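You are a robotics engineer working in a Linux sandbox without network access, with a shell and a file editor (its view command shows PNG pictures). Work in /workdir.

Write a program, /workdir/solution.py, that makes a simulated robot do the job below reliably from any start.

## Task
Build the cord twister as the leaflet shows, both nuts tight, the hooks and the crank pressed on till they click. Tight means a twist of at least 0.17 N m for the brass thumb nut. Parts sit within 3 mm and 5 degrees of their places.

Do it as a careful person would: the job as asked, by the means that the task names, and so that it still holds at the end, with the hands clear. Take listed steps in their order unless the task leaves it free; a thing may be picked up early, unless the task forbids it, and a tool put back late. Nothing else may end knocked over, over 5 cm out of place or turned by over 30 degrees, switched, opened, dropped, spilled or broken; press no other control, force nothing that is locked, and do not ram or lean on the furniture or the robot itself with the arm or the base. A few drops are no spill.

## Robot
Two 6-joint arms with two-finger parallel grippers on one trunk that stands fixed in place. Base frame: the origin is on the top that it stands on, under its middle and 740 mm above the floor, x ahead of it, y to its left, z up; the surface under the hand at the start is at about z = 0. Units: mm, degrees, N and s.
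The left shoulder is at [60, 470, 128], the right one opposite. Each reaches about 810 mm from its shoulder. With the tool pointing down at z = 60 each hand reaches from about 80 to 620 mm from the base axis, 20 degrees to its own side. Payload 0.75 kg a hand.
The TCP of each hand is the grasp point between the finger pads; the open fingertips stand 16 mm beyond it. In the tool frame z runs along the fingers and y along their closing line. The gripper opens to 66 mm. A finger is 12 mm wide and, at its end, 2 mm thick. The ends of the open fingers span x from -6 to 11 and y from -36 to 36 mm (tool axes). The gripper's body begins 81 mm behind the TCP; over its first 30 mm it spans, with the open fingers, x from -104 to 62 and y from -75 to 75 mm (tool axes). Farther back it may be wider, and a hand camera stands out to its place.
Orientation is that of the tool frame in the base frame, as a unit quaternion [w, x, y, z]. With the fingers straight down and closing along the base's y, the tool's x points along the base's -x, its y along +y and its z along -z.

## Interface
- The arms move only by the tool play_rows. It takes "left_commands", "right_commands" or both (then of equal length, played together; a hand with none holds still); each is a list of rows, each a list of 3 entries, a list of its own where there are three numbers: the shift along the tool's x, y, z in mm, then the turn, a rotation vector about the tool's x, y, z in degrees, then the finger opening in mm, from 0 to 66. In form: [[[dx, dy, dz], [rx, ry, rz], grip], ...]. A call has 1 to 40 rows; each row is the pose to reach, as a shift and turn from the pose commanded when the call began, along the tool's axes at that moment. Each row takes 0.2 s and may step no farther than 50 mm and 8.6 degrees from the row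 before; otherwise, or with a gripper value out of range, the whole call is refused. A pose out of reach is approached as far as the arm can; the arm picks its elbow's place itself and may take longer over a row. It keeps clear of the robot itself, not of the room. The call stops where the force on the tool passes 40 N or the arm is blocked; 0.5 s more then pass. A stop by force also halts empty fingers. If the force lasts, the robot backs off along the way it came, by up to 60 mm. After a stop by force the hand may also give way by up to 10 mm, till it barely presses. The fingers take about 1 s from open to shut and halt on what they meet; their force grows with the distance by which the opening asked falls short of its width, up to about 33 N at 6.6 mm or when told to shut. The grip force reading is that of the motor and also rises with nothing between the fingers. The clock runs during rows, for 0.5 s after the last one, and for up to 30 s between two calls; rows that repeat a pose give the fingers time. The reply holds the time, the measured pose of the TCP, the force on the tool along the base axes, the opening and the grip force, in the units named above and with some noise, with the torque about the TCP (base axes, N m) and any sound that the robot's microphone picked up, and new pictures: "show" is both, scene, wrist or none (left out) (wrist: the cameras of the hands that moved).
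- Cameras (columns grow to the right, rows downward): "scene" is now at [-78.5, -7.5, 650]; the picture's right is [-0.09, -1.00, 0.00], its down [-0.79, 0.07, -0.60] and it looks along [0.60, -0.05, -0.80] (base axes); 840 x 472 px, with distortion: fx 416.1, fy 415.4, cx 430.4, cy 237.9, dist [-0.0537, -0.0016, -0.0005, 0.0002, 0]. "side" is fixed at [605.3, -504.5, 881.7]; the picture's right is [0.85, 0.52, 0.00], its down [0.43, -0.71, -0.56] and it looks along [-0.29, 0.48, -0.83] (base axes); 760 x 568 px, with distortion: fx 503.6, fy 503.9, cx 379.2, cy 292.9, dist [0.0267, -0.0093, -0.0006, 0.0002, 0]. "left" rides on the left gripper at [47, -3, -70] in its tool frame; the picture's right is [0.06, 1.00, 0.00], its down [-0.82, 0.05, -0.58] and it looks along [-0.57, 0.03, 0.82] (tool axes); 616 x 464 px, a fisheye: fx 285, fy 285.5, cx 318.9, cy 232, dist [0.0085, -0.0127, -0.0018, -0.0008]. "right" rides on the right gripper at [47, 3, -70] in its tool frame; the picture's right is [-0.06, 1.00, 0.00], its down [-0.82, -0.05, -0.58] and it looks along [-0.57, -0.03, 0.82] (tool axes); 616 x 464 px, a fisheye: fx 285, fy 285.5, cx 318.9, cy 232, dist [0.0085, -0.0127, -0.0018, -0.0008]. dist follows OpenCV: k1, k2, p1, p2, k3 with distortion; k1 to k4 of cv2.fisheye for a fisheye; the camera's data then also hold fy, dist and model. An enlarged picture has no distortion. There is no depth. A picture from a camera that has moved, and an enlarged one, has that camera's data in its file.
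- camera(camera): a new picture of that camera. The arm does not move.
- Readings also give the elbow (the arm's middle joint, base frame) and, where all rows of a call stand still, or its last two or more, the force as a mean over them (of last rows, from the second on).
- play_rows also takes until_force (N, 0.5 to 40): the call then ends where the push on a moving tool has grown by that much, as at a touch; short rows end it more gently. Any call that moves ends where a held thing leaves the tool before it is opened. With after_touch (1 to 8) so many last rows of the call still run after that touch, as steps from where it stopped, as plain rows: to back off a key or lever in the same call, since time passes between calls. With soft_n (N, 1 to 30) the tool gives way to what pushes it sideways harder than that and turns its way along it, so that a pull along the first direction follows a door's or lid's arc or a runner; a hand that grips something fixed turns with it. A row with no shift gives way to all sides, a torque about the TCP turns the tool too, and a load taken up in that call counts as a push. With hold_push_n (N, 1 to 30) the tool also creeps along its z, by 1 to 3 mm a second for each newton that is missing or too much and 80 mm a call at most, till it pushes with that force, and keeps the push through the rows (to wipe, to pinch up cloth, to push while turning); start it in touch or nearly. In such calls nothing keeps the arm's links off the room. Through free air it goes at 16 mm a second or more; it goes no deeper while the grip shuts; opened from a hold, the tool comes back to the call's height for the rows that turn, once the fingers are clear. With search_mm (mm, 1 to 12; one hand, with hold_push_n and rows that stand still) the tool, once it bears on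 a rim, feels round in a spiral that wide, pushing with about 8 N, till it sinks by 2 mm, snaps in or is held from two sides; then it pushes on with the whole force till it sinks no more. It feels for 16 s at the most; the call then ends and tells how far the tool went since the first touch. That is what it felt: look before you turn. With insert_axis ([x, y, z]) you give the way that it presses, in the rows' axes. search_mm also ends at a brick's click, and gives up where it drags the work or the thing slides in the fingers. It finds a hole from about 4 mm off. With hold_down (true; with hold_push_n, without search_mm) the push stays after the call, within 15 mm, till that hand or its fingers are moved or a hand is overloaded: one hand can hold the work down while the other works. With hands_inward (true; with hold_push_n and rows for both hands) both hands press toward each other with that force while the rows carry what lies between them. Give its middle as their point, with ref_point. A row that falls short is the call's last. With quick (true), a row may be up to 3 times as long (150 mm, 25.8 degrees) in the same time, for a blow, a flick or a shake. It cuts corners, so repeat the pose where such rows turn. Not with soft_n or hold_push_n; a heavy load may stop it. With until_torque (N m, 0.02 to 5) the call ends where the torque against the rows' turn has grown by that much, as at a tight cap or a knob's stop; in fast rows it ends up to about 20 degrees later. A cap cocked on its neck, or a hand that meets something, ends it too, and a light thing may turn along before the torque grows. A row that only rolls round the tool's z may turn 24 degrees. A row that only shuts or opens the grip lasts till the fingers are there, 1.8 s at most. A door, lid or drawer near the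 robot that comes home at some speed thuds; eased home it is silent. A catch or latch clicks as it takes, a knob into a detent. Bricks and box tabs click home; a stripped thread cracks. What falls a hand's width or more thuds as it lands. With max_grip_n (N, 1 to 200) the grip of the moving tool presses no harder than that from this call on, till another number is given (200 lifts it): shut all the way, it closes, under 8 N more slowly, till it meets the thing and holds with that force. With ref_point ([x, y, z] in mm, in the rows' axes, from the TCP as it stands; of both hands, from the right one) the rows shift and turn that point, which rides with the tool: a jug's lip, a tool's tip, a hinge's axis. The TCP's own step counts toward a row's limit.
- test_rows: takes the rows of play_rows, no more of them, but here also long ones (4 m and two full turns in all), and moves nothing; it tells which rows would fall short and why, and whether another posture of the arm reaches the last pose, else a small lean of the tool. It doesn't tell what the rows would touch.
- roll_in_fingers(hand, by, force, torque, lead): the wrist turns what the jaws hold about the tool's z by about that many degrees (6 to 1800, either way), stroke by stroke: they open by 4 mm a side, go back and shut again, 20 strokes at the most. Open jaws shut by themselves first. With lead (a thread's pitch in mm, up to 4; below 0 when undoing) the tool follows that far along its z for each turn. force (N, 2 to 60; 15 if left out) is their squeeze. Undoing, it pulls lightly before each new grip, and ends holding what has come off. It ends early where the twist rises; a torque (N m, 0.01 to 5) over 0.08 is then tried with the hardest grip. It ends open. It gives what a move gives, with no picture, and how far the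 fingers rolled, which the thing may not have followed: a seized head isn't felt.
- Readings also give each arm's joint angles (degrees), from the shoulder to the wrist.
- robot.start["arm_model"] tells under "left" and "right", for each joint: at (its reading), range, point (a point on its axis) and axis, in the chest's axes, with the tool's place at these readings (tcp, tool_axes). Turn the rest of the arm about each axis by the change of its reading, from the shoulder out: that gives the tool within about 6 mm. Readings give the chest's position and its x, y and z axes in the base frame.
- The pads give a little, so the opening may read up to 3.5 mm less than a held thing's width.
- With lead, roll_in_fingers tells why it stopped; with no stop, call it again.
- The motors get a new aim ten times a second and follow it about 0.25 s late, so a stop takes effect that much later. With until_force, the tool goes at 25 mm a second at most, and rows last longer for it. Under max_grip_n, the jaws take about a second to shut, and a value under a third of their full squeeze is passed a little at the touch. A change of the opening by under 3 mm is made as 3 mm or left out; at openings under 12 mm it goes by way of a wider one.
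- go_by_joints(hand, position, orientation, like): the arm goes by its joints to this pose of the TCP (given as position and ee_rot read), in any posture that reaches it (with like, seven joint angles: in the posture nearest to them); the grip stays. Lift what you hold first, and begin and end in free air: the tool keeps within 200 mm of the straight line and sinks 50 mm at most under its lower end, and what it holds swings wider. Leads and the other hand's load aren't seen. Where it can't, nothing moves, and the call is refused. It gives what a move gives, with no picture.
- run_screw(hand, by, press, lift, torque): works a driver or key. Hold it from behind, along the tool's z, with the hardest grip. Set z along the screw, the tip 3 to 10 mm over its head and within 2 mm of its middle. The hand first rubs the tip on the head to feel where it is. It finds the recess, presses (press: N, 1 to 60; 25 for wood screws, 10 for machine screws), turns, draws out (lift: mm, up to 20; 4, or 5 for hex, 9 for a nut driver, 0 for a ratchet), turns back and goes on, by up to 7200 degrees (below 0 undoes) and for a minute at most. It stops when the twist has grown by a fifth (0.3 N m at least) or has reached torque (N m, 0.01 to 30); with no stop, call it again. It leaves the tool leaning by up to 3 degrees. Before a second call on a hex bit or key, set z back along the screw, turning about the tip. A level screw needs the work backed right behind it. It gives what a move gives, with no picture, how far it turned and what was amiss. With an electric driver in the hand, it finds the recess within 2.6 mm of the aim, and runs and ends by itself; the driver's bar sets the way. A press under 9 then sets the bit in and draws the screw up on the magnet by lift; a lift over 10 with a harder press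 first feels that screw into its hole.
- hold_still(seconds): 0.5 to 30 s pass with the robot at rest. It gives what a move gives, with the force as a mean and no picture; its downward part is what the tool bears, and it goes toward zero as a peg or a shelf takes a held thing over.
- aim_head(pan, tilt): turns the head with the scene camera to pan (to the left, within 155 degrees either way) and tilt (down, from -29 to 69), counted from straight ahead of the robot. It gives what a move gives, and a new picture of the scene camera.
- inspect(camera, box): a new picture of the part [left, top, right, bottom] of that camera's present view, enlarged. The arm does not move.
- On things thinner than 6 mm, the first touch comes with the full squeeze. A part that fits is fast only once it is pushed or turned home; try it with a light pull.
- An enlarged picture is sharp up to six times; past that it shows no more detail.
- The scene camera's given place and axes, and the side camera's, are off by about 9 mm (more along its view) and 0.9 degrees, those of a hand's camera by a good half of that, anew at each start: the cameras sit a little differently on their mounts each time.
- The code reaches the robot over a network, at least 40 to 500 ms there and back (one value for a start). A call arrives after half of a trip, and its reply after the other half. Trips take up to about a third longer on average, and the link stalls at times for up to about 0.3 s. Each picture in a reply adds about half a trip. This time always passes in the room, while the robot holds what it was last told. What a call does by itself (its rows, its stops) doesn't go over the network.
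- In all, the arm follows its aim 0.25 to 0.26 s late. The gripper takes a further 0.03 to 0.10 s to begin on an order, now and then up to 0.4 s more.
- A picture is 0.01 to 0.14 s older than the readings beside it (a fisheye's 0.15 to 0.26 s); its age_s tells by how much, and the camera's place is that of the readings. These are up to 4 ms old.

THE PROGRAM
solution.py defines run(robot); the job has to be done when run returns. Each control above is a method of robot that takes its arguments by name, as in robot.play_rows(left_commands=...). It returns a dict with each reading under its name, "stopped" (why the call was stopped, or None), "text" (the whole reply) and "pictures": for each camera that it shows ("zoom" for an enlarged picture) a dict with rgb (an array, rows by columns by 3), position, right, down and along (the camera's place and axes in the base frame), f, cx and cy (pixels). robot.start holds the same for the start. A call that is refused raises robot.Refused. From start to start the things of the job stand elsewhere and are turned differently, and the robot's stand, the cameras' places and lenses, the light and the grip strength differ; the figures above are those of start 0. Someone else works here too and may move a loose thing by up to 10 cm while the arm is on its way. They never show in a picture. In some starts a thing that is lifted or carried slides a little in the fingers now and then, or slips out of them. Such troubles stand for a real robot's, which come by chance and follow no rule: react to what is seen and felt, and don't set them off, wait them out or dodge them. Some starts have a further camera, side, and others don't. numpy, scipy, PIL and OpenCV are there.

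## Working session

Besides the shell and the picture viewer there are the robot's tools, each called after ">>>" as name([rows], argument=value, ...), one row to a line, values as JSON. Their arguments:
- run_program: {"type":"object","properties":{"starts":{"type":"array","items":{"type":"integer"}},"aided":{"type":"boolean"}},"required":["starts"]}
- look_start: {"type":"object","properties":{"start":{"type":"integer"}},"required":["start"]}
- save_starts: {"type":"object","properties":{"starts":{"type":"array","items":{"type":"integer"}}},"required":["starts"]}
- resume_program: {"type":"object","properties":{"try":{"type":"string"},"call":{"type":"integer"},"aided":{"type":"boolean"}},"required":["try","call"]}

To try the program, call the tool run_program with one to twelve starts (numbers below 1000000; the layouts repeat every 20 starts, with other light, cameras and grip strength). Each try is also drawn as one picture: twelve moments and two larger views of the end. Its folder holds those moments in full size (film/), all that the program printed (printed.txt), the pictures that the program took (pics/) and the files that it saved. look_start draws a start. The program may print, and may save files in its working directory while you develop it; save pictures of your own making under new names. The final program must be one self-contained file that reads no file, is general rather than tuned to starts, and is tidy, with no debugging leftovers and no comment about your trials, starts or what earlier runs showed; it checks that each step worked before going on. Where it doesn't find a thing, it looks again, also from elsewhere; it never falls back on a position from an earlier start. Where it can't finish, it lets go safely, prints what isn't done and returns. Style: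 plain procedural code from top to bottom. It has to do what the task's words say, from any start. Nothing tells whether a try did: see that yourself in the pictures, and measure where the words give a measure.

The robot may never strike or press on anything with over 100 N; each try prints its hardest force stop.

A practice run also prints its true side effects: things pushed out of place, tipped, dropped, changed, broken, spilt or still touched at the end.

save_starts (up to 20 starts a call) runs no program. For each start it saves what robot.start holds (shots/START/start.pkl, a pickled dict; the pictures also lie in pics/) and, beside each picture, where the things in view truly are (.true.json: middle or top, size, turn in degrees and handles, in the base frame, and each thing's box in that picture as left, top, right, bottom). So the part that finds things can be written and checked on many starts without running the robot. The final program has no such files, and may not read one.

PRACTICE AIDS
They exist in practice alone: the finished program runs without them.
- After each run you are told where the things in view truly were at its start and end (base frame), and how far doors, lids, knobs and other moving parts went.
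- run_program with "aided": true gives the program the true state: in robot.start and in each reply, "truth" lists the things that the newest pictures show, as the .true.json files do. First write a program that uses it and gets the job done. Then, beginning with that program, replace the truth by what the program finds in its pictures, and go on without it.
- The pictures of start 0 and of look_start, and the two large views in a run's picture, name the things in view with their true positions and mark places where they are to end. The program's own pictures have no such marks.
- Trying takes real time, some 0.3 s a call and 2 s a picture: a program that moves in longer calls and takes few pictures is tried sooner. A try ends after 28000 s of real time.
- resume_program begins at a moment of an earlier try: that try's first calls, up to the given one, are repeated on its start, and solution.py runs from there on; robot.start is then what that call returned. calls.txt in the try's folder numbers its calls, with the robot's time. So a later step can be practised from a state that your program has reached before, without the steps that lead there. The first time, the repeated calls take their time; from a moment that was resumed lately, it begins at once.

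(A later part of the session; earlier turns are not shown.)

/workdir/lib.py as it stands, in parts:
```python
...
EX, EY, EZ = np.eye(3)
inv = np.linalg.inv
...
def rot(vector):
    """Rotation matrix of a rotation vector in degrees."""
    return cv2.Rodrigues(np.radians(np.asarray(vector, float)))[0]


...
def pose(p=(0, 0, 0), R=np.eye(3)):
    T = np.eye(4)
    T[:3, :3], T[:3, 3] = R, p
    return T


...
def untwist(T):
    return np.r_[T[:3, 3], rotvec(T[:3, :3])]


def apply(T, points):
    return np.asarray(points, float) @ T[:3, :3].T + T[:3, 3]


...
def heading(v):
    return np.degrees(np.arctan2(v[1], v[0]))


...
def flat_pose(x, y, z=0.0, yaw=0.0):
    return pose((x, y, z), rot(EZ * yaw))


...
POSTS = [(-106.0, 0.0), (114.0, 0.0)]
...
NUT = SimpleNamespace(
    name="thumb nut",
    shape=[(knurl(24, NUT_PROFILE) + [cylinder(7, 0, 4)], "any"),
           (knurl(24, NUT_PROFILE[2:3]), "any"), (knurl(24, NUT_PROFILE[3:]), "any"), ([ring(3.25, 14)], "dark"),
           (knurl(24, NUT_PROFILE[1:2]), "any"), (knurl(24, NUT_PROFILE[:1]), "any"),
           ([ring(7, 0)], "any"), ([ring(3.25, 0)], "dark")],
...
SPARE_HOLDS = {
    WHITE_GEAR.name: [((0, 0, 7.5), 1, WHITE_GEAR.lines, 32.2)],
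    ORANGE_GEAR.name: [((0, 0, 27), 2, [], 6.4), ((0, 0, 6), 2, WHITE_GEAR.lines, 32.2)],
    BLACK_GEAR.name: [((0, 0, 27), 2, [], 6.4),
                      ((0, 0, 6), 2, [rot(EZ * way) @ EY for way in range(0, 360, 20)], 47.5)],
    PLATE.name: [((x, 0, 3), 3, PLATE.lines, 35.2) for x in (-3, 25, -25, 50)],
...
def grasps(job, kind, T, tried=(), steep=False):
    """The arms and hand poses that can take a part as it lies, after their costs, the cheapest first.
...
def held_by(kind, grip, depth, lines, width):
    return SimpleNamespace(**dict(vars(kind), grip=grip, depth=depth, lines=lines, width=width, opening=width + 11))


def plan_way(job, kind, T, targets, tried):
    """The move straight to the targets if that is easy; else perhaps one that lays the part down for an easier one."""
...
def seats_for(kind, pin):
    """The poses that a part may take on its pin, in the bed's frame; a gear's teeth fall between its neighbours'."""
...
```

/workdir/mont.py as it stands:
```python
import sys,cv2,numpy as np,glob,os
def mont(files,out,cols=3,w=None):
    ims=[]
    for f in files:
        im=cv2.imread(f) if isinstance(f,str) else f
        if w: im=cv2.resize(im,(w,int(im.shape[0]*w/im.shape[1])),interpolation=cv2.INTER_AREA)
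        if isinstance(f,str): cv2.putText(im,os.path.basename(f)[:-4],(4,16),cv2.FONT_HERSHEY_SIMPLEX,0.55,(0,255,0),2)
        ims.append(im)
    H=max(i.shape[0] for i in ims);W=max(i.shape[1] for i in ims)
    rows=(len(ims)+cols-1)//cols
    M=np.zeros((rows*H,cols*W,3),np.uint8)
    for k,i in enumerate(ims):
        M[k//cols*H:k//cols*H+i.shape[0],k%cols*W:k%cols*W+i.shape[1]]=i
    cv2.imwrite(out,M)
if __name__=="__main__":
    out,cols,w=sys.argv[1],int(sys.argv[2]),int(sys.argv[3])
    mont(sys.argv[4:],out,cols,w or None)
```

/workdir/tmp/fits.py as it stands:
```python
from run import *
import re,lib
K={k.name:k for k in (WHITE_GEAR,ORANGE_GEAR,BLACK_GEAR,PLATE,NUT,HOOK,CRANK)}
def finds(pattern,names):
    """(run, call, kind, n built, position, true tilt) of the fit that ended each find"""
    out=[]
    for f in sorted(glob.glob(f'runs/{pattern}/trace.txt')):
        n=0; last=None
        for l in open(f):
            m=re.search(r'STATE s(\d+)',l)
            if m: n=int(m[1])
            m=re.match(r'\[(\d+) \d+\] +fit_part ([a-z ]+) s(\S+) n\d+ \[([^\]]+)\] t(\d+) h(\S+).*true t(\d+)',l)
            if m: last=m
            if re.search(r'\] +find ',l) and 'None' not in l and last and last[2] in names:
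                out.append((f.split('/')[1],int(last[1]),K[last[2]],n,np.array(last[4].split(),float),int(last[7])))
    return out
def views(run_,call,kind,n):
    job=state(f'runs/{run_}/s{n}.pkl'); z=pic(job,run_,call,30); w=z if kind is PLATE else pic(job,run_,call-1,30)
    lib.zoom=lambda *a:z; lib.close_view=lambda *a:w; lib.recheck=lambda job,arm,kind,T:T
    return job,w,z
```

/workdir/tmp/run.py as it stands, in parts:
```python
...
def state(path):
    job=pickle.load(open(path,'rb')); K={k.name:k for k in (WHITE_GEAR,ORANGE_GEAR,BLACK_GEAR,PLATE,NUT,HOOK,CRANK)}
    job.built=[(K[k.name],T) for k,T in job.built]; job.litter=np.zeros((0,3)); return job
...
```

```bash
cd /workdir && ls src dev && cat tmp/run.py && cat full.sh build.sh seg.sh ev.sh tr.sh && cat dev/t17.py
```

```text
dev:
log.py
probe.py
real.py
t1.py
t10.py
t11.py
t12.py
t13.py
t14.py
t15.py
t16.py
t17.py
t18.py
t2.py
t3.py
t4.py
t5.py
t6.py
t7.py
t8.py
t9.py
trace.py

src:
00_head.py
10_geom.py
15_shapes.py
20_arm.py
25_moves.py
27_room.py
30_cam.py
35_track.py
37_maps.py
40_calib.py
45_find.py
50_handle.py
60_fasten.py
70_build.py
90_main.py
from dbg import *
import pickle,json,glob,os
def state(path):
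    job=pickle.load(open(path,'rb')); K={k.name:k for k in (WHITE_GEAR,ORANGE_GEAR,BLACK_GEAR,PLATE,NUT,HOOK,CRANK)}
    job.built=[(K[k.name],T) for k,T in job.built]; job.litter=np.zeros((0,3)); return job
def files(run):
    fs=sorted((f for f in glob.glob(f'runs/{run}/pics/*.png') if int(os.path.basename(f).split('_')[0])>0),key=lambda f:int(os.path.basename(f).split('_')[0]))
    calls=[int(l.split()[0]) for l in open(f'runs/{run}/calls.txt') if l.split()[-1] in('camera','inspect')]
    return dict(zip(calls[::-1],fs[::-1]))
def pic(job,run,n,width=66):
    F=files(run); n=max(k for k in F if k<=n); f=F[n]; side=os.path.basename(f)[:-4].split('_')[1]
    p=json.load(open(f[:-4]+'.json')); p['rgb']=cv2.imread(f)[...,::-1]
    if side=='zoom': return enlarged(pic(job,run,n-1,width),p)
    a={a.side:a for a in job.arms}[side]; a.q=inverse(a,given_camera_pose(p)@inv(a.given_mount)); a.width=width
    return make_view(a,p)
#!/bin/bash
cd /workdir; ./build.sh src/90_main.py dev/real.py dev/log.py dev/trace.py dev/t16.py; python3 -c "import solution"
#!/bin/bash
# build.sh [extra files]: library plus extra files -> solution.py
cd /workdir; cat src/[0-8]*.py > lib.py; cat lib.py "$@" > solution.py
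#!/bin/bash
awk -v k="$2" -v w=$3 '/#### DROP/&&index($0,k){c++; if(c==w)d=1} d{print} d&&/bring ====/{exit}' /workdir/runs/$1/trace.txt | grep -vE "lag|free_spots|  bed s|^ *File|^    |lower True|  find |cut short" | cut -c1-${4:-150}
#!/bin/bash
for f in runs/$1_*/trace.txt; do echo == $f; grep -E "MOVED (parts|leaf)|pick False|put_on False|held thing left|passed its limit|==== False|cut short|seek_bed|find .* None|wrench False|thud|crack|search" $f | cut -c1-170; done
#!/bin/bash
awk -v a=$2 -v b=$3 '{n=substr($1,2)+0} n>=a && n<=b' /workdir/runs/$1/trace.txt | cut -c1-${4:-200}
_rng=[None]; _drop=[False]
_mo=move_over
def move_over(job,arm,H):
    if _drop[0] and holding(arm):
        _drop[0]=False; kind=arm.load.kind
        aims=route(job,arm,H,0,0,900)[1]; k=int(len(aims)*_rng[0].uniform(.2,1))
        play(arm,aims[:max(1,k-3)]); arm.opening=min(66,arm.width+14); play(arm,(aims+[aims[-1]]*3)[max(1,k-3):max(1,k-3)+3]); close_fingers(arm)
        arm.robot.camera(camera="scene"); p=hand_pose(arm)[:3,3]
        ts=sorted((t for t in _R[0].truth if C0[kind.name][1] in t["name"]),key=lambda t:norm(t["centre"][:2]-p[:2]))
        say("#### DROP",kind.name,"from",p,"bed-local",apply(inv(job.bed),p),[(t["centre"],t["tilt"]) for t in ts[:2]])
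        return False
    return _mo(job,arm,H)
def main(robot):
    job=new_job(robot); job.litter=np.zeros((0,3))
    _rng[0]=np.random.default_rng(int(abs(robot.start["left_position"][0]*10)))
    calibrate(job); save_state(job,"s0.pkl")
    for n,(kind,pin) in enumerate(LEAFLET):
        _drop[0]=n in (1,3,5,6,7,8,10,11,12)
        T=bring(job,kind,pin,None)
        if T is None: print("FAIL",kind.name,end="; ")
        else: job.built.append((kind,flat_pose(*pin,kind.seat,0)))
        save_state(job,"s%d.pkl"%(n+1))
```

```bash
cd /workdir
cat dev/real.py dev/log.py dev/trace.py dev/t16.py dev/probe.py; cat src/20_arm.py src/60_fasten.py; ls runs/045_start99 | head -30
```

```text
main=run

# ---- development harness
import pickle as _pickle, sys as _sys, traceback as _tb
np.set_printoptions(precision=1, suppress=True, linewidth=200)
class Logger:
    def __init__(s, robot):
        s._r = robot; s.start = robot.start; s.Refused = robot.Refused; s.log = [("start", {}, robot.start)]; s.n = 0; s.truth = robot.start.get("truth")
    def __getattr__(s, name):
        f = getattr(s._r, name)
        def call(**k):
            r = f(**k); s.n += 1; s.log.append((name, k, r))
            if r.get("truth"): s.truth = r["truth"]
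            return r
        return call
    def save(s):
        _pickle.dump(s.log, open("log.pkl", "wb"))
def run(robot):
    robot = Logger(robot)
    try: main(robot)
    except Exception: print(_tb.format_exc()[-700:]); say(_tb.format_exc())
    robot.save()
def thing(robot,name,k=0): return [t for t in robot.start["truth"] if name in t["name"]][k]
def txt(arm): return arm.reply["text"].split("time_s")[0].strip()[:400]
def save_state(job,name):
    r=job.arms[0].robot
    for a in job.arms: a.robot=None
    _pickle.dump(job,open(name,"wb"))
    for a in job.arms: a.robot=r
    say("STATE",name,"at call",r.n)
def load_state(robot,path):
    job=_pickle.load(open(path,"rb"))
    for a in job.arms: a.robot=robot
    return job
def zoom_at(arm,view,p,size=40):
    c=apply(inv(camera_pose(view)),p); uv=pixels(view.lens,c); h=max(52,size/2/norm(c)*285)
    b=[int(max(uv[0]-h,0)),int(max(uv[1]-h,0)),int(min(uv[0]+h,615)),int(min(uv[1]+h,463))]
    return arm.robot.inspect(camera=arm.side,box=b)["pictures"]["zoom"]
def P(arm,label,H=None):
    h=hand_pose(arm); print(label,"z%.1f"%h[2,3],"" if H is None else "d%s"%(h[:3,3]-H[:3,3]),"F",np.array(arm.reply[arm.side+"_ft_force"]),"w",arm.width,txt(arm))
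def near(robot,name,p):
    t=min((t for t in robot.truth if name in t["name"]),key=lambda t:norm(np.array(t["centre"][:2])-p[:2])); return t["centre"],t["yaw"],t["tilt"]
def lying(p,yaw,roll,c): return pose(p,rot(EZ*yaw)@rot(EY*90)@rot(EZ*roll))@pose(-np.array(c))
def snd(arm):
    t=arm.reply["text"]; return [l for l in t.split("\n") if not l.startswith(("left_","right_","chest","head","time_s"))]

# ---- tracing
import time as _time
_R=[None]; _depth=[0]
def say(*a):
    with open("trace.txt","a") as f: print("[%d %.0f]"%(_R[0].n,_time.time()-_T0)+" "*_depth[0],*a,file=f)
_T0=_time.time()
def fmt(T): return "None" if T is None else "%s t%.0f h%.0f"%(T[:3,3],angle_between(T[:3,2],EZ),heading(T[:,0]) if T[2,2]>.7 else heading(T[:,2]))
C0={"white gear":((0,0,6),"white"),"orange gear":((0,0,17),"orange"),"black gear":((0,0,17),"black gear"),"thumb nut":((0,0,7),"nut"),"hook":((0,0,19.3),"red hook"),"crank":((14,0,20),"crank"),"cover plate":((4,0,3),"plate")}
def terr(kind,T):
    r=_R[0]
    if T is None or not r.truth: return ""
    c=apply(T,C0[kind.name][0]); ts=[t for t in r.truth if C0[kind.name][1] in t["name"]]
    if not ts: return "true: unseen"
    t=min(ts,key=lambda t:norm(np.array(t["centre"])-c))
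    return "| err %s true t%s y%s"%(c-np.array(t["centre"]),t["tilt"],t["yaw"])
def traced(name,show):
    f=globals()[name]
    def g(*a,**k):
        _depth[0]+=1
        try: r=f(*a,**k)
        finally: _depth[0]-=1
        s=show(r,*a,**k)
        if s is not None: say(name,s)
        return r
    globals()[name]=g
_last={}; _seen={}
_bf=best_fit
def best_fit(*a,**k):
    _last["fit"]=_bf(*a,**k); _last.setdefault("fits",[]).append(_last["fit"]); return _last["fit"]
_tk=track
def track(*a,**k):
    _last["track"]=_tk(*a,**k); return _last["track"]
def sc(f): return "s%.2f n%d"%(f.support,f.count)
_fp=fit_part
def fit_part(job,v,kind,*g):
    _last["fits"]=[]; r=_fp(job,v,kind,*g); f=max(_last["fits"],key=lambda f:f.score)
    say("fit_part %s %s %s %s"%(kind.name,sc(f),fmt(f.pose),terr(kind,f.pose))); return r
traced("find",lambda r,job,kind,*a:"%s %s"%(kind.name,fmt(r)))
def pl(r): return "none" if r is None or not np.isfinite(r.cost) else "%s%.1f %s yaw%.0f pitch%.0f q%s"%("HOLD%g "%r.kind.width if r.kind.grip!=KINDS[r.kind.name].grip else "",r.cost,r.arm.side,heading(r.grasp[:,1])+90,-np.degrees(np.arcsin(r.grasp[2,0])),joints_for(r.arm,r.grasp).round())
traced("plan_way",lambda r,job,kind,T,targets,tried:pl(r)+(" RELAY to "+fmt(r.targets[0]) if r.targets is not targets else ""))
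traced("free_spots",lambda r,*a:[s[:2].tolist() for s in r])
traced("reach_round",lambda r,job,arm,kind,T,G,o:"%s moved %s grip-in-hand %s F%s"%(sc(_last["track"]),None if r is None else apply(r,kind.grip)-apply(T,kind.grip),None if r is None else apply(inv(hand_pose(arm))@r,kind.grip),np.array(arm.reply[arm.side+"_ft_force"])))
traced("pick",lambda r,job,arm,*a:"%s w%.1f"%(r,arm.width))
_sl=sight_load
def sight_load(arm,view):
    b=arm.load.held; _sl(arm,view); k=arm.load.kind
    say("load",sc(_last["fit"]),apply(arm.load.held,k.grip),"turn",rotvec(arm.load.held[:3,:3]@b[:3,:3].T),fmt(carried(arm)),terr(k,carried(arm)))
_fb=follow_bed
def follow_bed(job,view,blockers=()):
    b=job.bed; r=_fb(job,view,blockers); f=_last["track"]
    d=untwist(inv(b)@f.pose)
    if f.support<.85 or f.count<100 or norm(d[:2])>1.2: say("bed",sc(f),d)
    return r
traced("press",lambda r,arm,force,*a,**k:"%s %s F%s %s"%(force,fmt(carried(arm)) if arm.load else hand_pose(arm)[:3,3],np.array(arm.reply[arm.side+"_ft_force"]),txt(arm)))
traced("lower",lambda r,arm,h,*a:"%s off %.1f"%(r<2.5,r) if arm.load or r>2.5 else None)
_pl=play
def play(arm,aims,**o):
    r=_pl(arm,aims,**o)
    if len(aims) and not o and np.abs(arm.aim-aims[-1]).max()>.01: say("   >> cut short",arm.side,arm.q.round(),(arm.q-aims[-1]).round(1))
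    return r
_lk=look
def look(arm):
    v=_lk(arm)
    if np.abs(arm.q-arm.aim).max()>1.8: say("   >> lag",arm.side,arm.q.round(),(arm.q-arm.aim).round(1))
    return v
def tnut(p):
    ts=[t for t in _R[0].truth or [] if "nut" in t["name"]]
    return ts and (lambda t:(t["centre"],t["yaw"],t["tilt"]))(min(ts,key=lambda t:norm(np.array(t["centre"][:2])-p[:2])))
traced("roll",lambda r,arm,a,step,**o:"%s q6 %.0f z%.1f w%.1f tq %s ax %.3f"%(r,arm.q[5],hand_pose(arm)[2,3],arm.width,arm.reply[arm.side+"_ft_torque"][2],-forward(arm,arm.q)[:3,2]@arm.reply[arm.side+"_ft_torque"]) if o else None)
traced("tighten",lambda r,job,T,post:"==== %s %s"%(r,tnut(T[:3,3])))
traced("press_home",lambda r,job,kind,*a:"==== %s"%r)
traced("from_the_top",lambda r,*a:r[0] and "%s lean %.0f %s"%(r[0].side,angle_between(r[1][:3,2],-EZ),joints_for(*r).round()))
traced("centre_on",lambda r,arm,p:"%s %s nut z%.1f in-hand %s z%.1f"%(r,sc(_last["fit"]),p[2]-9,apply(inv(hand_pose(arm)),p)-ON_AXIS,hand_pose(arm)[2,3]))
_rs=rest
def rest(arm):
    _rs(arm); _last.setdefault("tq",[]).append(round(float(-forward(arm,arm.q)[:3,2]@arm.reply[arm.side+"_ft_torque"]),2))
_wr=wrench
def wrench(arm):
    _last["tq"]=[]; r=_wr(arm); say("wrench",r,_last["tq"],"w",arm.width,tnut(hand_pose(arm)[:3,3])); return r
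_lf=lift
def lift(arm,by):
    z=hand_pose(arm)[2,3]; r=_lf(arm,by)
    if by>5: say("lift",r,"%.1f"%(hand_pose(arm)[2,3]-z),arm.side,"load" if arm.load else "empty","lag",(arm.q-arm.aim).round(1))
    return r
traced("stroke_span",lambda r,*a:r)
traced("put_on",lambda r,*a:r)
traced("seek_bed",lambda r,*a:r)
traced("bring",lambda r,job,kind,pin,hint:"==== %s %s"%(kind.name,None if r is None else fmt(inv(job.bed)@r)))
class Logger(Logger):
    def __init__(s,robot): super().__init__(robot); _R[0]=s
    def __getattr__(s,name):
        f=getattr(s._r,name)
        def call(**k):
            r=f(**k); s.n+=1
            if r.get("truth"):
                s.truth=r["truth"]
                for t in s.truth:
                    if t["name"].endswith(("bed","board","leaflet")):
                        key=(t["name"],t["centre"][1]>0 and "board" in t["name"]); now=np.r_[t["centre"][:2],t["yaw"]*2]; was=_seen.setdefault(key,now)
                        if norm(now-was)>2.5: say("!! MOVED",t["name"],now-was); _seen[key]=now
            odd=[l for l in r["text"].split("\n") if l and not l.startswith(("left_","right_","chest","head","time_s","left joints","right joints","stops so far")) and "so far" not in l] if name not in("camera","inspect") else []
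            if odd: say("   >>",name," / ".join(odd)[:260])
            return r
        return call
    def save(s): pass
def new_job(robot):
    return SimpleNamespace(arms=[make_arm(robot,s) for s in ("left","right")],sightings=[],beds=[],bed=None,built=[],depth=470.0,top=STUD_TOP)
KINDS={k.name:k for k in (WHITE_GEAR,ORANGE_GEAR,BLACK_GEAR,PLATE,NUT,HOOK,CRANK)}
_ls=load_state
def load_state(robot,path):
    job=_ls(robot,path)
    for a in job.arms:
        if not hasattr(a,"senses"):
            a.senses=np.r_[np.ones(5),np.sign(a.axes[5]@a.home[:3,2])]; a.axes=a.axes*a.senses[:,None]
            a.q=a.q*a.senses; a.aim=a.aim*a.senses; a.offsets=a.offsets*a.senses
            for s in job.sightings:
                if s.arm is a: s.q=s.q*a.senses
    job.built=[(KINDS[k.name],T) for k,T in job.built]; job.litter=np.zeros((0,3)); return job
_cal=calibrate
def calibrate(job):
    ok=_cal(job); say("cal",ok,len(job.sightings),len(job.beds),ok and untwist(job.bed)[[0,1,5]]); save_state(job,"s0.pkl"); return ok
_ins=install
def install(job,kind,pin):
    ok=_ins(job,kind,pin)
    if ok: save_state(job,"s%d.pkl"%len(job.built))
    return ok
def run(robot):
    print(robot.start["text"][:900])
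    for c in ("left","scene"):
        r=robot.camera(camera=c)
        for t in r.get("truth") or []:
            if "bed" in t["name"] or "red hook" in t["name"]: print(c,t["name"],t["centre"],t["yaw"],t.get("tilt"))
    robot.inspect(camera="left",box=[230,110,400,280])


# ---------------------------------------------------------------- arms

JOINTS = [0, 1, 3, 4, 5, 6]
JOINT_LOW = np.array([-170, -95, 22, -170, 12, -168.0])
JOINT_HIGH = np.array([170, 67, 165, 170, 120, 168.0])
SHOULDER, ROLL = np.eye(6)[[1, 5]]
FRICTION_LAG = np.array([0.5, 0.9, 0.7, 0.5, 0.6, 0.6])
DITHER = np.array([0.75, 1.5, -1.2, 0.9, 1.2, 0.9])
WRIST_DITHER = np.array([0, 0, 0, 0.7, 0.9, 0.7])


def make_arm(robot, side):
    """An arm's chain at zero joint angles, its calibration and what it was last told.
    The last joint is counted about the tool's z, so that it screws in on either arm."""
    model = robot.start["arm_model"][side]
    chest, axes = np.array(robot.start["chest position"]), unit(np.array(model["axis"])[JOINTS])
    senses = np.r_[np.ones(5), np.sign(axes[5] @ model["tool_axes"][2])]
    arm = SimpleNamespace(robot=robot, side=side, sign=1 if side == "left" else -1, opening=66.0,
                          points=np.array(model["point"])[JOINTS] + chest, axes=axes * senses[:, None], senses=senses,
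                          home=pose(model["tcp"] + chest, orthonormal(model["tool_axes"])),
                          offsets=np.zeros(6), tips=pose((3.5, 0, 14.5)), white=np.ones(3), load=None, parked=False,
                          clicked=False)
    frames = joint_frames(arm, -np.array(model["at"])[JOINTS] * senses)
    arm.points = np.array([apply(T, p) for T, p in zip(frames, arm.points)])
    arm.axes = np.array([T[:3, :3] @ a for T, a in zip(frames, arm.axes)])
    arm.home = frames[-1] @ arm.home
    take_reading(arm, robot.start)
    arm.aim = arm.q.copy()
    arm.mount = arm.given_mount = inv(forward(arm, arm.q)) @ given_camera_pose(robot.start["pictures"][side])
    return arm


def joint_frames(arm, q):
    frames, T = [], np.eye(4)
    for point, axis, angle in zip(arm.points, arm.axes, q):
        R = rot(axis * angle)
        T = T @ pose(point - R @ point, R)
        frames.append(T)
    return frames


def forward(arm, q):
    return joint_frames(arm, q)[-1] @ arm.home


def inverse(arm, T):
    """Joint angles for a tool pose, elbow up and wrist unflipped; stretched if it is too far."""
    shoulder, elbow, wrist = arm.points[[1, 2, 4]]
    goal = apply(T @ inv(arm.home), wrist) - shoulder
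    a, b = norm(elbow - shoulder), norm(wrist - elbow)
    q = np.zeros(6)
    q[0] = angle_about(arm.axes[0], np.cross(arm.axes[1], EZ), goal)
    bend = np.degrees(np.arccos(np.clip((goal @ goal - a * a - b * b) / (2 * a * b), -1, 1)))
    q[2] = bend - angle_about(arm.axes[2], elbow - shoulder, wrist - elbow)
    frames = joint_frames(arm, q)
    q[1] = angle_about(frames[0][:3, :3] @ arm.axes[1], apply(frames[2], wrist) - shoulder, goal)
    basis = orthonormal([arm.axes[3], arm.axes[4], np.cross(arm.axes[3], arm.axes[4])])
    turn = joint_frames(arm, q)[2][:3, :3].T @ T[:3, :3] @ arm.home[:3, :3].T
    q[3:] = Rotation.from_matrix(basis.T @ turn @ basis).as_euler("XYX", degrees=True)
    q[5] *= np.sign(arm.axes[3] @ arm.axes[5])
    return q


def take_reading(arm, reply):
    """Joint angles that best agree with both the joint readings and the tool's read pose."""
    w, x, y, z = reply[arm.side + "_ee_rot"]
    read = pose(reply[arm.side + "_position"], Rotation.from_quat([x, y, z, w]).as_matrix())
    q = np.array(reply[arm.side + "_joint angles"])[JOINTS] * arm.senses
    back = inv(forward(arm, q))
    jacobian = np.array([untwist(back @ forward(arm, q + 0.01 * step)) / 0.01 for step in np.eye(6)]).T
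    weight = np.repeat([1 / 0.08, 1 / 0.05], 3)
    arm.q = q + np.linalg.lstsq(np.vstack([jacobian * weight[:, None], np.eye(6) / 0.035]),
                                np.r_[untwist(back @ read) * weight, np.zeros(6)], rcond=None)[0]
    arm.width = reply[arm.side + "_grip_width"]
    arm.clicked |= "snap" in reply["text"]
    arm.reply = reply


def hand_pose(arm, q=None):
    """True pose of the hand: the tool's axes, with the origin midway between the fingertips."""
    return forward(arm, (arm.q if q is None else q) + arm.offsets) @ arm.tips


def joints_for(arm, H):
    return inverse(arm, H @ inv(arm.tips)) - arm.offsets


def joint_margin(arm, H):
    """Degrees that the joints have to spare at this hand pose; below zero it is out of reach."""
    q = joints_for(arm, H)
    return min((q - JOINT_LOW).min(), (JOINT_HIGH - q).min())


def send(arm, steps, aim, **options):
    """One call of rows that ends at a joint aim. False if it was refused or stopped, or fell short."""
    rows = [[step[:3].tolist(), step[3:].tolist(), float(arm.opening)] for step in steps]
    try:
        take_reading(arm, arm.robot.play_rows(**{arm.side + "_commands": rows}, **options))
    except arm.robot.Refused:
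        return False
    stopped = arm.reply["stopped"] or "out of reach" in arm.reply["text"] or np.abs(aim - arm.q).max() > 8
    arm.aim = arm.q.copy() if stopped or "hold_push_n" in options else np.array(aim)
    return not stopped


def play(arm, aims, **options):
    """Send the arm through these joint aims, a row each. False if it was stopped on the way."""
    while len(aims):
        back = inv(forward(arm, arm.aim))
        count = min(40, len(aims))
        while count > 1 and np.abs(np.array(aims[:count]) - arm.aim).sum(1).max() > 170:
            count -= 1
        if not send(arm, [untwist(back @ forward(arm, q)) for q in aims[:count]], aims[count - 1], **options):
            return False
        aims = aims[count:]
    return True


def eased(count):
    """Fractions of a way that start and end gently."""
    speeds = np.minimum(np.minimum(np.arange(count) + 1, np.arange(count)[::-1] + 1), 3)
    return np.cumsum(speeds) / speeds.sum()


def reach_for(arm, q, point):
    """These joint angles with the first three changed so that the fingertips are at a point."""
    q = np.array(q)
    for _ in range(3):
        frames = joint_frames(arm, q + arm.offsets)
        tips = (frames[-1] @ arm.home @ arm.tips)[:3, 3]
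        slopes = np.radians([np.cross(T[:3, :3] @ axis, tips - apply(T, on_axis))
                             for T, axis, on_axis in zip(frames[:3], arm.axes, arm.points)]).T
        bend = max(np.linalg.solve(slopes, point - tips)[2], min(0, JOINT_LOW[2] - q[2]))
        q[:3] += np.r_[np.linalg.lstsq(slopes[:, :2], point - tips - bend * slopes[:, 2], rcond=None)[0], bend]
    return q


def line(arm, q0, q1, step=40.0):
    """Joint aims from q0 to q1: the wrist turns evenly and the fingertips keep to a straight line where they can."""
    p0, p1 = hand_pose(arm, q0)[:3, 3], hand_pose(arm, q1)[:3, 3]
    count = int(max(norm(p1 - p0) / step, np.abs(q1 - q0).max() / 6)) + 1
    while True:
        shares = eased(count + 2 * (count > 1))
        aims = [q0 + s * (q1 - q0) for s in shares]
        if count < 100:
            aims = [reach_for(arm, q, p0 + s * (p1 - p0)) for q, s in zip(aims, shares)]
        tools = [forward(arm, q) for q in [q0] + aims]
        steps = np.array([untwist(inv(A) @ B) for A, B in zip(tools, tools[1:])])
        if norm(steps[:, :3], axis=1).max() < 45 and norm(steps[:, 3:], axis=1).max() < 7.5:
            return aims
        count += 1 + count // 8


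def at_height(arm, q, height):
    """These joint angles with the shoulder alone turned so that the hand is at a height."""
    q = np.array(q)
    for _ in range(3):
        here = hand_pose(arm, q)[2, 3]
        q += SHOULDER * (height - here) / (hand_pose(arm, q + SHOULDER)[2, 3] - here)
    return q


def raised(arm, q, height):
    """Joint angles for the hand lifted to a height: straight up where the arm can, else by its shoulder."""
    H = hand_pose(arm, q)
    if H[2, 3] >= height:
        return q
    H = shifted(H, EZ * (height - H[2, 3]))
    straight = joint_margin(arm, H) > 0 and np.abs(joints_for(arm, H) - q)[3:].max() < 40
    return joints_for(arm, H) if straight else at_height(arm, q, height)


# ---------------------------------------------------------------- screwing down and pressing home

THREAD_PITCH = 1.0
SCREWING_HEIGHT = 45.0
ON_AXIS = np.array([-3.0, 0, -5])
TIGHT = 0.27  # N m as read: the 0.17 that is asked for, the wrist's own friction and a margin


def from_the_top(job, point, yaws, opening):
    """The arm and the hand pose, as upright as the reach allows, that best bring the fingertips to a point."""
    columns, options = obstacles(job), []
    for arm in job.arms:
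        sideways = unit(np.cross(point - arm.points[1], EZ))
        for yaw in yaws:
            for lean in (0, 4, 8, 12, 16, 22):
                H = pose(point, rot(sideways * lean) @ downward(yaw))
                cost = pose_cost(job, arm, H, opening, columns) + lean / 2 - joints_for(arm, H)[2] / 100
                options.append((cost, arm, H))
    cost, arm, H = min(options, key=lambda option: option[0])
    return (arm, H) if np.isfinite(cost) else (None, None)


def stroke_span(job, arm, q):
    """The widest span of the last joint in which the fingers stay level and the hand stays clear."""
    columns, spans = obstacles(job), [[]]
    for angle in range(-155, 156, 10):
        turned = np.r_[q[:5], angle]
        if abs(hand_pose(arm, turned)[2, 1]) < 0.15 and clearance(job, arm, turned, NUT.opening, columns) > 0:
            spans[-1].append(angle)
        else:
            spans.append([])
    span = max(spans, key=len) or [q[5]]
    return span[0], span[-1]


def centre_on(arm, point):
    """Bring the last joint's axis over a nut's middle, the fingertips low on its knurl but clear of the plate.
    False if the hand has to come anew."""
    def miss(q):
        H = hand_pose(arm, q)
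        return np.r_[(apply(H, ON_AXIS) - point)[:2], H[2, 3] - SCREWING_HEIGHT]

    def off_height():
        return not SCREWING_HEIGHT - 3.5 < hand_pose(arm)[2, 3] < max(SCREWING_HEIGHT + 2.5, point[2])

    for _ in range(4):
        if norm(miss(arm.q)[:2]) < 4 and (off_height() or norm(miss(arm.q)[:2]) > 0.7):
            steps = np.eye(6)[[1, 3, 4] if off_height() else [3, 4]]
            slopes = np.array([miss(arm.q + step) - miss(arm.q) for step in steps]).T[:len(steps)]
            trim = np.linalg.solve(slopes, -miss(arm.q)[:len(steps)]) @ steps
            wobble(arm, arm.aim + 0.75 * trim, WRIST_DITHER - 0.7 * SHOULDER * off_height(), 8)
    return norm(miss(arm.q)[:2]) < 1.5 and not off_height()


def wrench(arm):
    """Turn a gripped nut on in small steps. True once it bears the twist, or the pads slip at nearly that."""
    twists = [0.0]
    for _ in range(14):
        if not roll(arm, 2, 2) or abs(arm.width - NUT.width) > 2:
            break
        rest(arm)
        twists.append(-forward(arm, arm.q)[:3, 2] @ arm.reply[arm.side + "_ft_torque"])
        if twists[-1] > TIGHT or min(twists[-3:]) > 0.85 * TIGHT:
            return True
    return False


def screw(arm, T, low, high):
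    """Turn a nut stroke by stroke till two grips in a row find it tight. Gives its pose, and whether they did."""
    tight = False
    for _ in range(40):
        roll(arm, low - arm.aim[5], 22)
        view = closer(look(arm), NUT, apply(T, NUT.middle))
        fit = best_fit(view, NUT, [T], pose(NUT.middle), (2.5, 2.5, 1.5, 1, 1, 6))
        if fit.support < 0.5:
            break
        T = flat_pose(*fit.pose[:3, 3], heading(fit.pose[:, 0]))
        if not centre_on(arm, apply(fit.pose, NUT.grip)):
            break
        close_fingers(arm)
        if abs(arm.width - NUT.width) > 2:
            break
        start, before = arm.q[5], tight
        tight = (before or not roll(arm, high - 15 - arm.aim[5], 7.5, until_torque=0.15)) and wrench(arm)
        T = T @ flat_pose(0, 0, THREAD_PITCH * (start - arm.q[5]) / 360, start - arm.q[5])
        set_opening(arm, NUT.opening, 2)
        if tight and before:
            return T, True
    return T, False


def tighten(job, T, post):
    """Screw a nut down till it is tight on the plate."""
    for _ in range(20):
        arm, H = from_the_top(job, np.r_[T[:2, 3], SCREWING_HEIGHT], range(0, 360, 15), NUT.opening)
        if arm is None:
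            return False
        q = joints_for(arm, H)
        low, high = stroke_span(job, arm, q)
        G = pose(H[:3, 3] - ON_AXIS[2] * EZ, hand_pose(arm, np.r_[q[:5], low])[:3, :3]) @ pose(-ON_AXIS)
        seen, tight = reach_round(job, arm, NUT, T, G, NUT.opening), False
        if seen is not None:
            T, tight = screw(arm, seen, low, high)
            let_go(arm)
        T = recheck(job, arm, NUT, T)
        if T is None or not on_pin(job, NUT, T, post):
            return False
        if tight and T[2, 3] < PLATE_TOP + 2.5:
            return True
    return False


def press_home(job, kind, T, pin):
    """Push on the top face of a hook or of the crank's hub, a fingertip on each side of its middle, till it clicks."""
    for _ in range(4):
        if any(arm.clicked for arm in job.arms):
            return True
        arm, H = from_the_top(job, apply(T, 24 * EZ), heading(T[:, 0]) + np.array([90, 270]), 18)
        if arm is None:
            return False
        if reach_round(job, arm, kind, T, H, 18) is not None:
            set_opening(arm, 5, 5)
            for force in (10, 16, 22, 27, 30):
                if not arm.clicked:
                    press(arm, force)
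            lift(arm, 3)
            let_go(arm)
        T = recheck(job, arm, kind, T)
        if T is None or not on_pin(job, kind, T, pin):
            return False
    return any(arm.clicked for arm in job.arms)
calls.txt
film
film.png
pics
printed.txt
s0.pkl
s1.pkl
s10.pkl
s11.pkl
s12.pkl
s13.pkl
s2.pkl
s3.pkl
s4.pkl
s5.pkl
s6.pkl
s7.pkl
s8.pkl
s9.pkl
solution.py
trace.txt
```

View /workdir/runs/047_start3199/film.png

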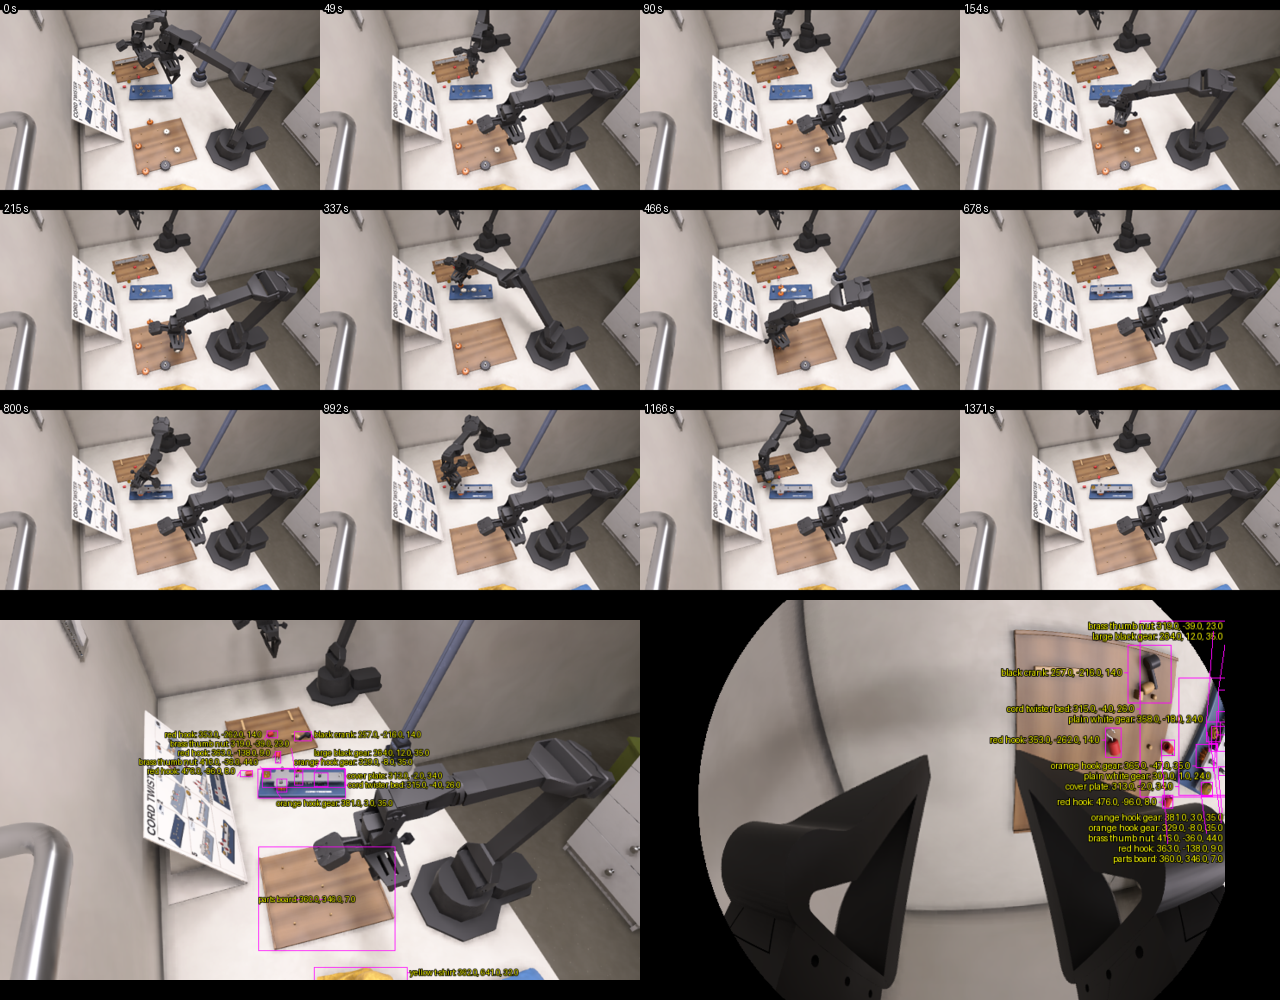

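```bash
cd /workdir && cat tmp/mc.py; cat py; cat dbg.py | head -30; cat > tmp/n1.py <<'E'
from run import *
import lib,time
job=state('runs/045_start99/s8.pkl'); print(untwist(job.bed), job.depth, [k.name for k,_ in job.built])
job.bed=flat_pose(315,-4,job.bed[2,3],162)
job.taken=np.zeros((0,3))
lib.free_spots=lambda job,arm:[np.array([x,y*arm.sign,3.]) for x,y in ((200,130),(270,330),(330,300),(180,230))]
for d in [(0,0),(1,1),(-1,-1),(2,2),(0,-3),(3,0),(-3,0)]:
    T=pose((319+d[0],-39+d[1],31+job.bed[2,3]),rot(EX*180))
    targets=[job.bed@s for s in seats_for(NUT,POSTS[1])]
    t=time.time(); p=plan_way(job,NUT,T,targets,[])
    holds=[NUT]+[held_by(NUT,*h) for h in SPARE_HOLDS[NUT.name]]
    print(d,apply(inv(job.bed),T[:3,3]),'cost',p.cost,[len(grasps(job,h,T,steep=True)) for h in holds],round(time.time()-t))
    if np.isfinite(p.cost): print('   ',p.arm.side,p.kind.grip,heading(p.grasp[:,1])+90,-np.degrees(np.arcsin(p.grasp[2,0])))
E
./py tmp/n1.py
```

```text
from fits import *
import time,sys
rng=np.random.default_rng(int(sys.argv[1]))
lib.free_spots=lambda job,arm:[p for p in (np.array([x,y*arm.sign,3.]) for x,y in((200,130),(290,300),(330,230),(220,260))) if not (np.abs(apply(inv(job.bed),p)[:2])<(190,120)).all()]
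job=state('runs/036_start60/s13.pkl'); built=job.built
for it in range(int(sys.argv[2])):
    while True:
        job.bed=flat_pose(rng.uniform(240,400),rng.uniform(-70,110),0,rng.uniform(-180,180)); xs=apply(job.bed,SLAB)[:,0]
        if xs.max()<515 and xs.min()>105: break
    job.depth=max(470,xs.max()+15); out=[]
    for n,(kind,pin) in enumerate(LEAFLET):
        job.built=built[:n]; side=1 if n<6 else -1
        while True:
            p=np.array([rng.uniform(240,500),side*rng.uniform(140,420),6.])
            if kind is PLATE: p=np.array([rng.uniform(300,365),-rng.uniform(290,400),14.])
            if not (np.abs(apply(inv(job.bed),p)[:2])<(165,95)).all(): break
        job.depth=max(job.depth,p[0]+15); yaw=rng.uniform(0,360)
        T=flat_pose(*p,yaw if kind is not PLATE else 0)
        if kind.seat==CLICKED: T=pose(p+8*EZ,rot(EZ*yaw)@(rot(EY*90) if kind is HOOK else rot(EX*90*rng.choice([1,-1]))))
        targets=[job.bed@s for s in seats_for(kind,pin)]
        pl=lib.plan_way(job,kind,T,targets,[]); s='%.0f%s'%(pl.cost,'r' if pl.targets is not targets else '')
        if not np.isfinite(pl.cost): s+=str(p[:2].round())
        S=job.bed@built[n][1]
        if kind is NUT:
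            arm,H=from_the_top(job,np.r_[S[:2,3],45],range(0,360,15),NUT.opening)
            s+='/NONE' if arm is None else '/l%.0f,sp%d'%(angle_between(H[:3,2],-EZ),np.ptp(stroke_span(job,arm,joints_for(arm,H))))
        if kind.seat==CLICKED:
            r=[from_the_top(job,apply(S,26*EZ),h+np.array([90,270]),18) for h in range(0,180,30)]
            bad=sum(a is None for a,H in r); s+='/l%.0f'%max([angle_between(H[:3,2],-EZ) for a,H in r if a]+[0])+(' NONE%d'%bad if bad else '')
        out.append(s)
    print(untwist(job.bed)[[0,1,5]].round(),*out,flush=True)
#!/bin/bash
cd /workdir; rm -f tmp/m.png; PYTHONPATH=/workdir:$PYTHONPATH exec python "$@"
from lib import *
from mont import mont
np.set_printoptions(precision=2,suppress=True,linewidth=200)
def draw(view,shape,T,scale=1,col=(0,255,0),im=None):
    if im is None: im=cv2.resize((np.clip(view.rgb,0,1)[...,::-1]*255).astype(np.uint8),None,fx=scale,fy=scale,interpolation=cv2.INTER_CUBIC)
    C=inv(camera_pose(view))@T; eye=inv(C)[:3,3]; hid=[]; m=free_mask(view)
    for ps,n in shape[::-1]:
        if np.ptp(ps[0][:,2])==0 and unit(eye-ps[0][0])[2]<.25: continue
        P=outline(ps,hid,[],eye,norm(eye)*3/view.lens["f"])[0] if n else []; hid=hid+ps
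        if not len(P): continue
        uv=pixels(view.lens,apply(C,P)); ok=sample(m,uv)>0
        for p in uv[ok]: cv2.circle(im,tuple(((p+.5)*scale-.5).round().astype(int)),0 if scale<1.5 else 1,col,-1)
    return im
def tilt(T): return round(angle_between(T[:3,2],EZ),1)
[320.63  -6.55   0.     0.     0.   162.4 ] 493.4515020961209 ['white gear', 'white gear', 'orange gear', 'orange gear', 'orange gear', 'black gear', 'cover plate', 'thumb nut']
(0, 0) [-14.62  32.05  31.  ] cost inf [0, 15, 0] 12
(1, 1) [-15.26  30.79  31.  ] cost inf [0, 10, 0] 11
(-1, -1) [-13.98  33.31  31.  ] cost inf [0, 21, 0] 11
(2, 2) [-15.9   29.53  31.  ] cost inf [0, 2, 0] 11
(0, -3) [-15.55  34.9   31.  ] cost inf [0, 26, 0] 12
(3, 0) [-17.47  31.12  31.  ] cost inf [0, 0, 0] 11
(-3, 0) [-11.77  32.98  31.  ] cost inf [0, 21, 0] 12
```

```bash
cd /workdir && for r in 032 033 034 036 038 044 045; do for f in runs/${r}_*/trace.txt; do n=$(grep -c "held thing left" $f); [ $n -gt 0 ] && { echo "== $f $n"; grep -A12 "held thing left" $f | grep -E "held thing left|find " | cut -c1-130; }; done; done
```

```text
== runs/032_start7/trace.txt 1
[1039 2204]      >> play_rows heard: snap / stopped in row 10 (right hand): the held thing left the tool; the commanded pose is no
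== runs/033_start34/trace.txt 1
[373 1340]      >> play_rows stopped in row 7 (right hand): the held thing left the tool; the commanded pose is now the measured o
[382 1366]  find thumb nut [ 378.1 -189.8    3.1] t25 h37
== runs/034_start39/trace.txt 1
[343 1280]      >> play_rows stopped in row 10 (right hand): the held thing left the tool; the commanded pose is now the measured 
[355 1320]  find cover plate [320.6 -81.9  13.8] t24 h167
== runs/034_start42/trace.txt 1
[576 2685]      >> play_rows stopped in row 5 (right hand): the held thing left the tool; the commanded pose is now the measured o
[585 2715]  find thumb nut [ 293.5 -267.7    6. ] t0 h0
== runs/036_start68/trace.txt 1
[993 5433]      >> play_rows heard: thud / stopped in row 6 (left hand): the held thing left the tool; the commanded pose is now t
[1021 5608]  find crank [  93.1 -101.6    7.8] t82 h10
== runs/045_start96/trace.txt 1
[860 1986]      >> play_rows stopped in row 2 (left hand): the held thing left the tool; the commanded pose is now the measured on
[884 2030]  find hook [ 500.7 -168.    10.6] t90 h-170
```

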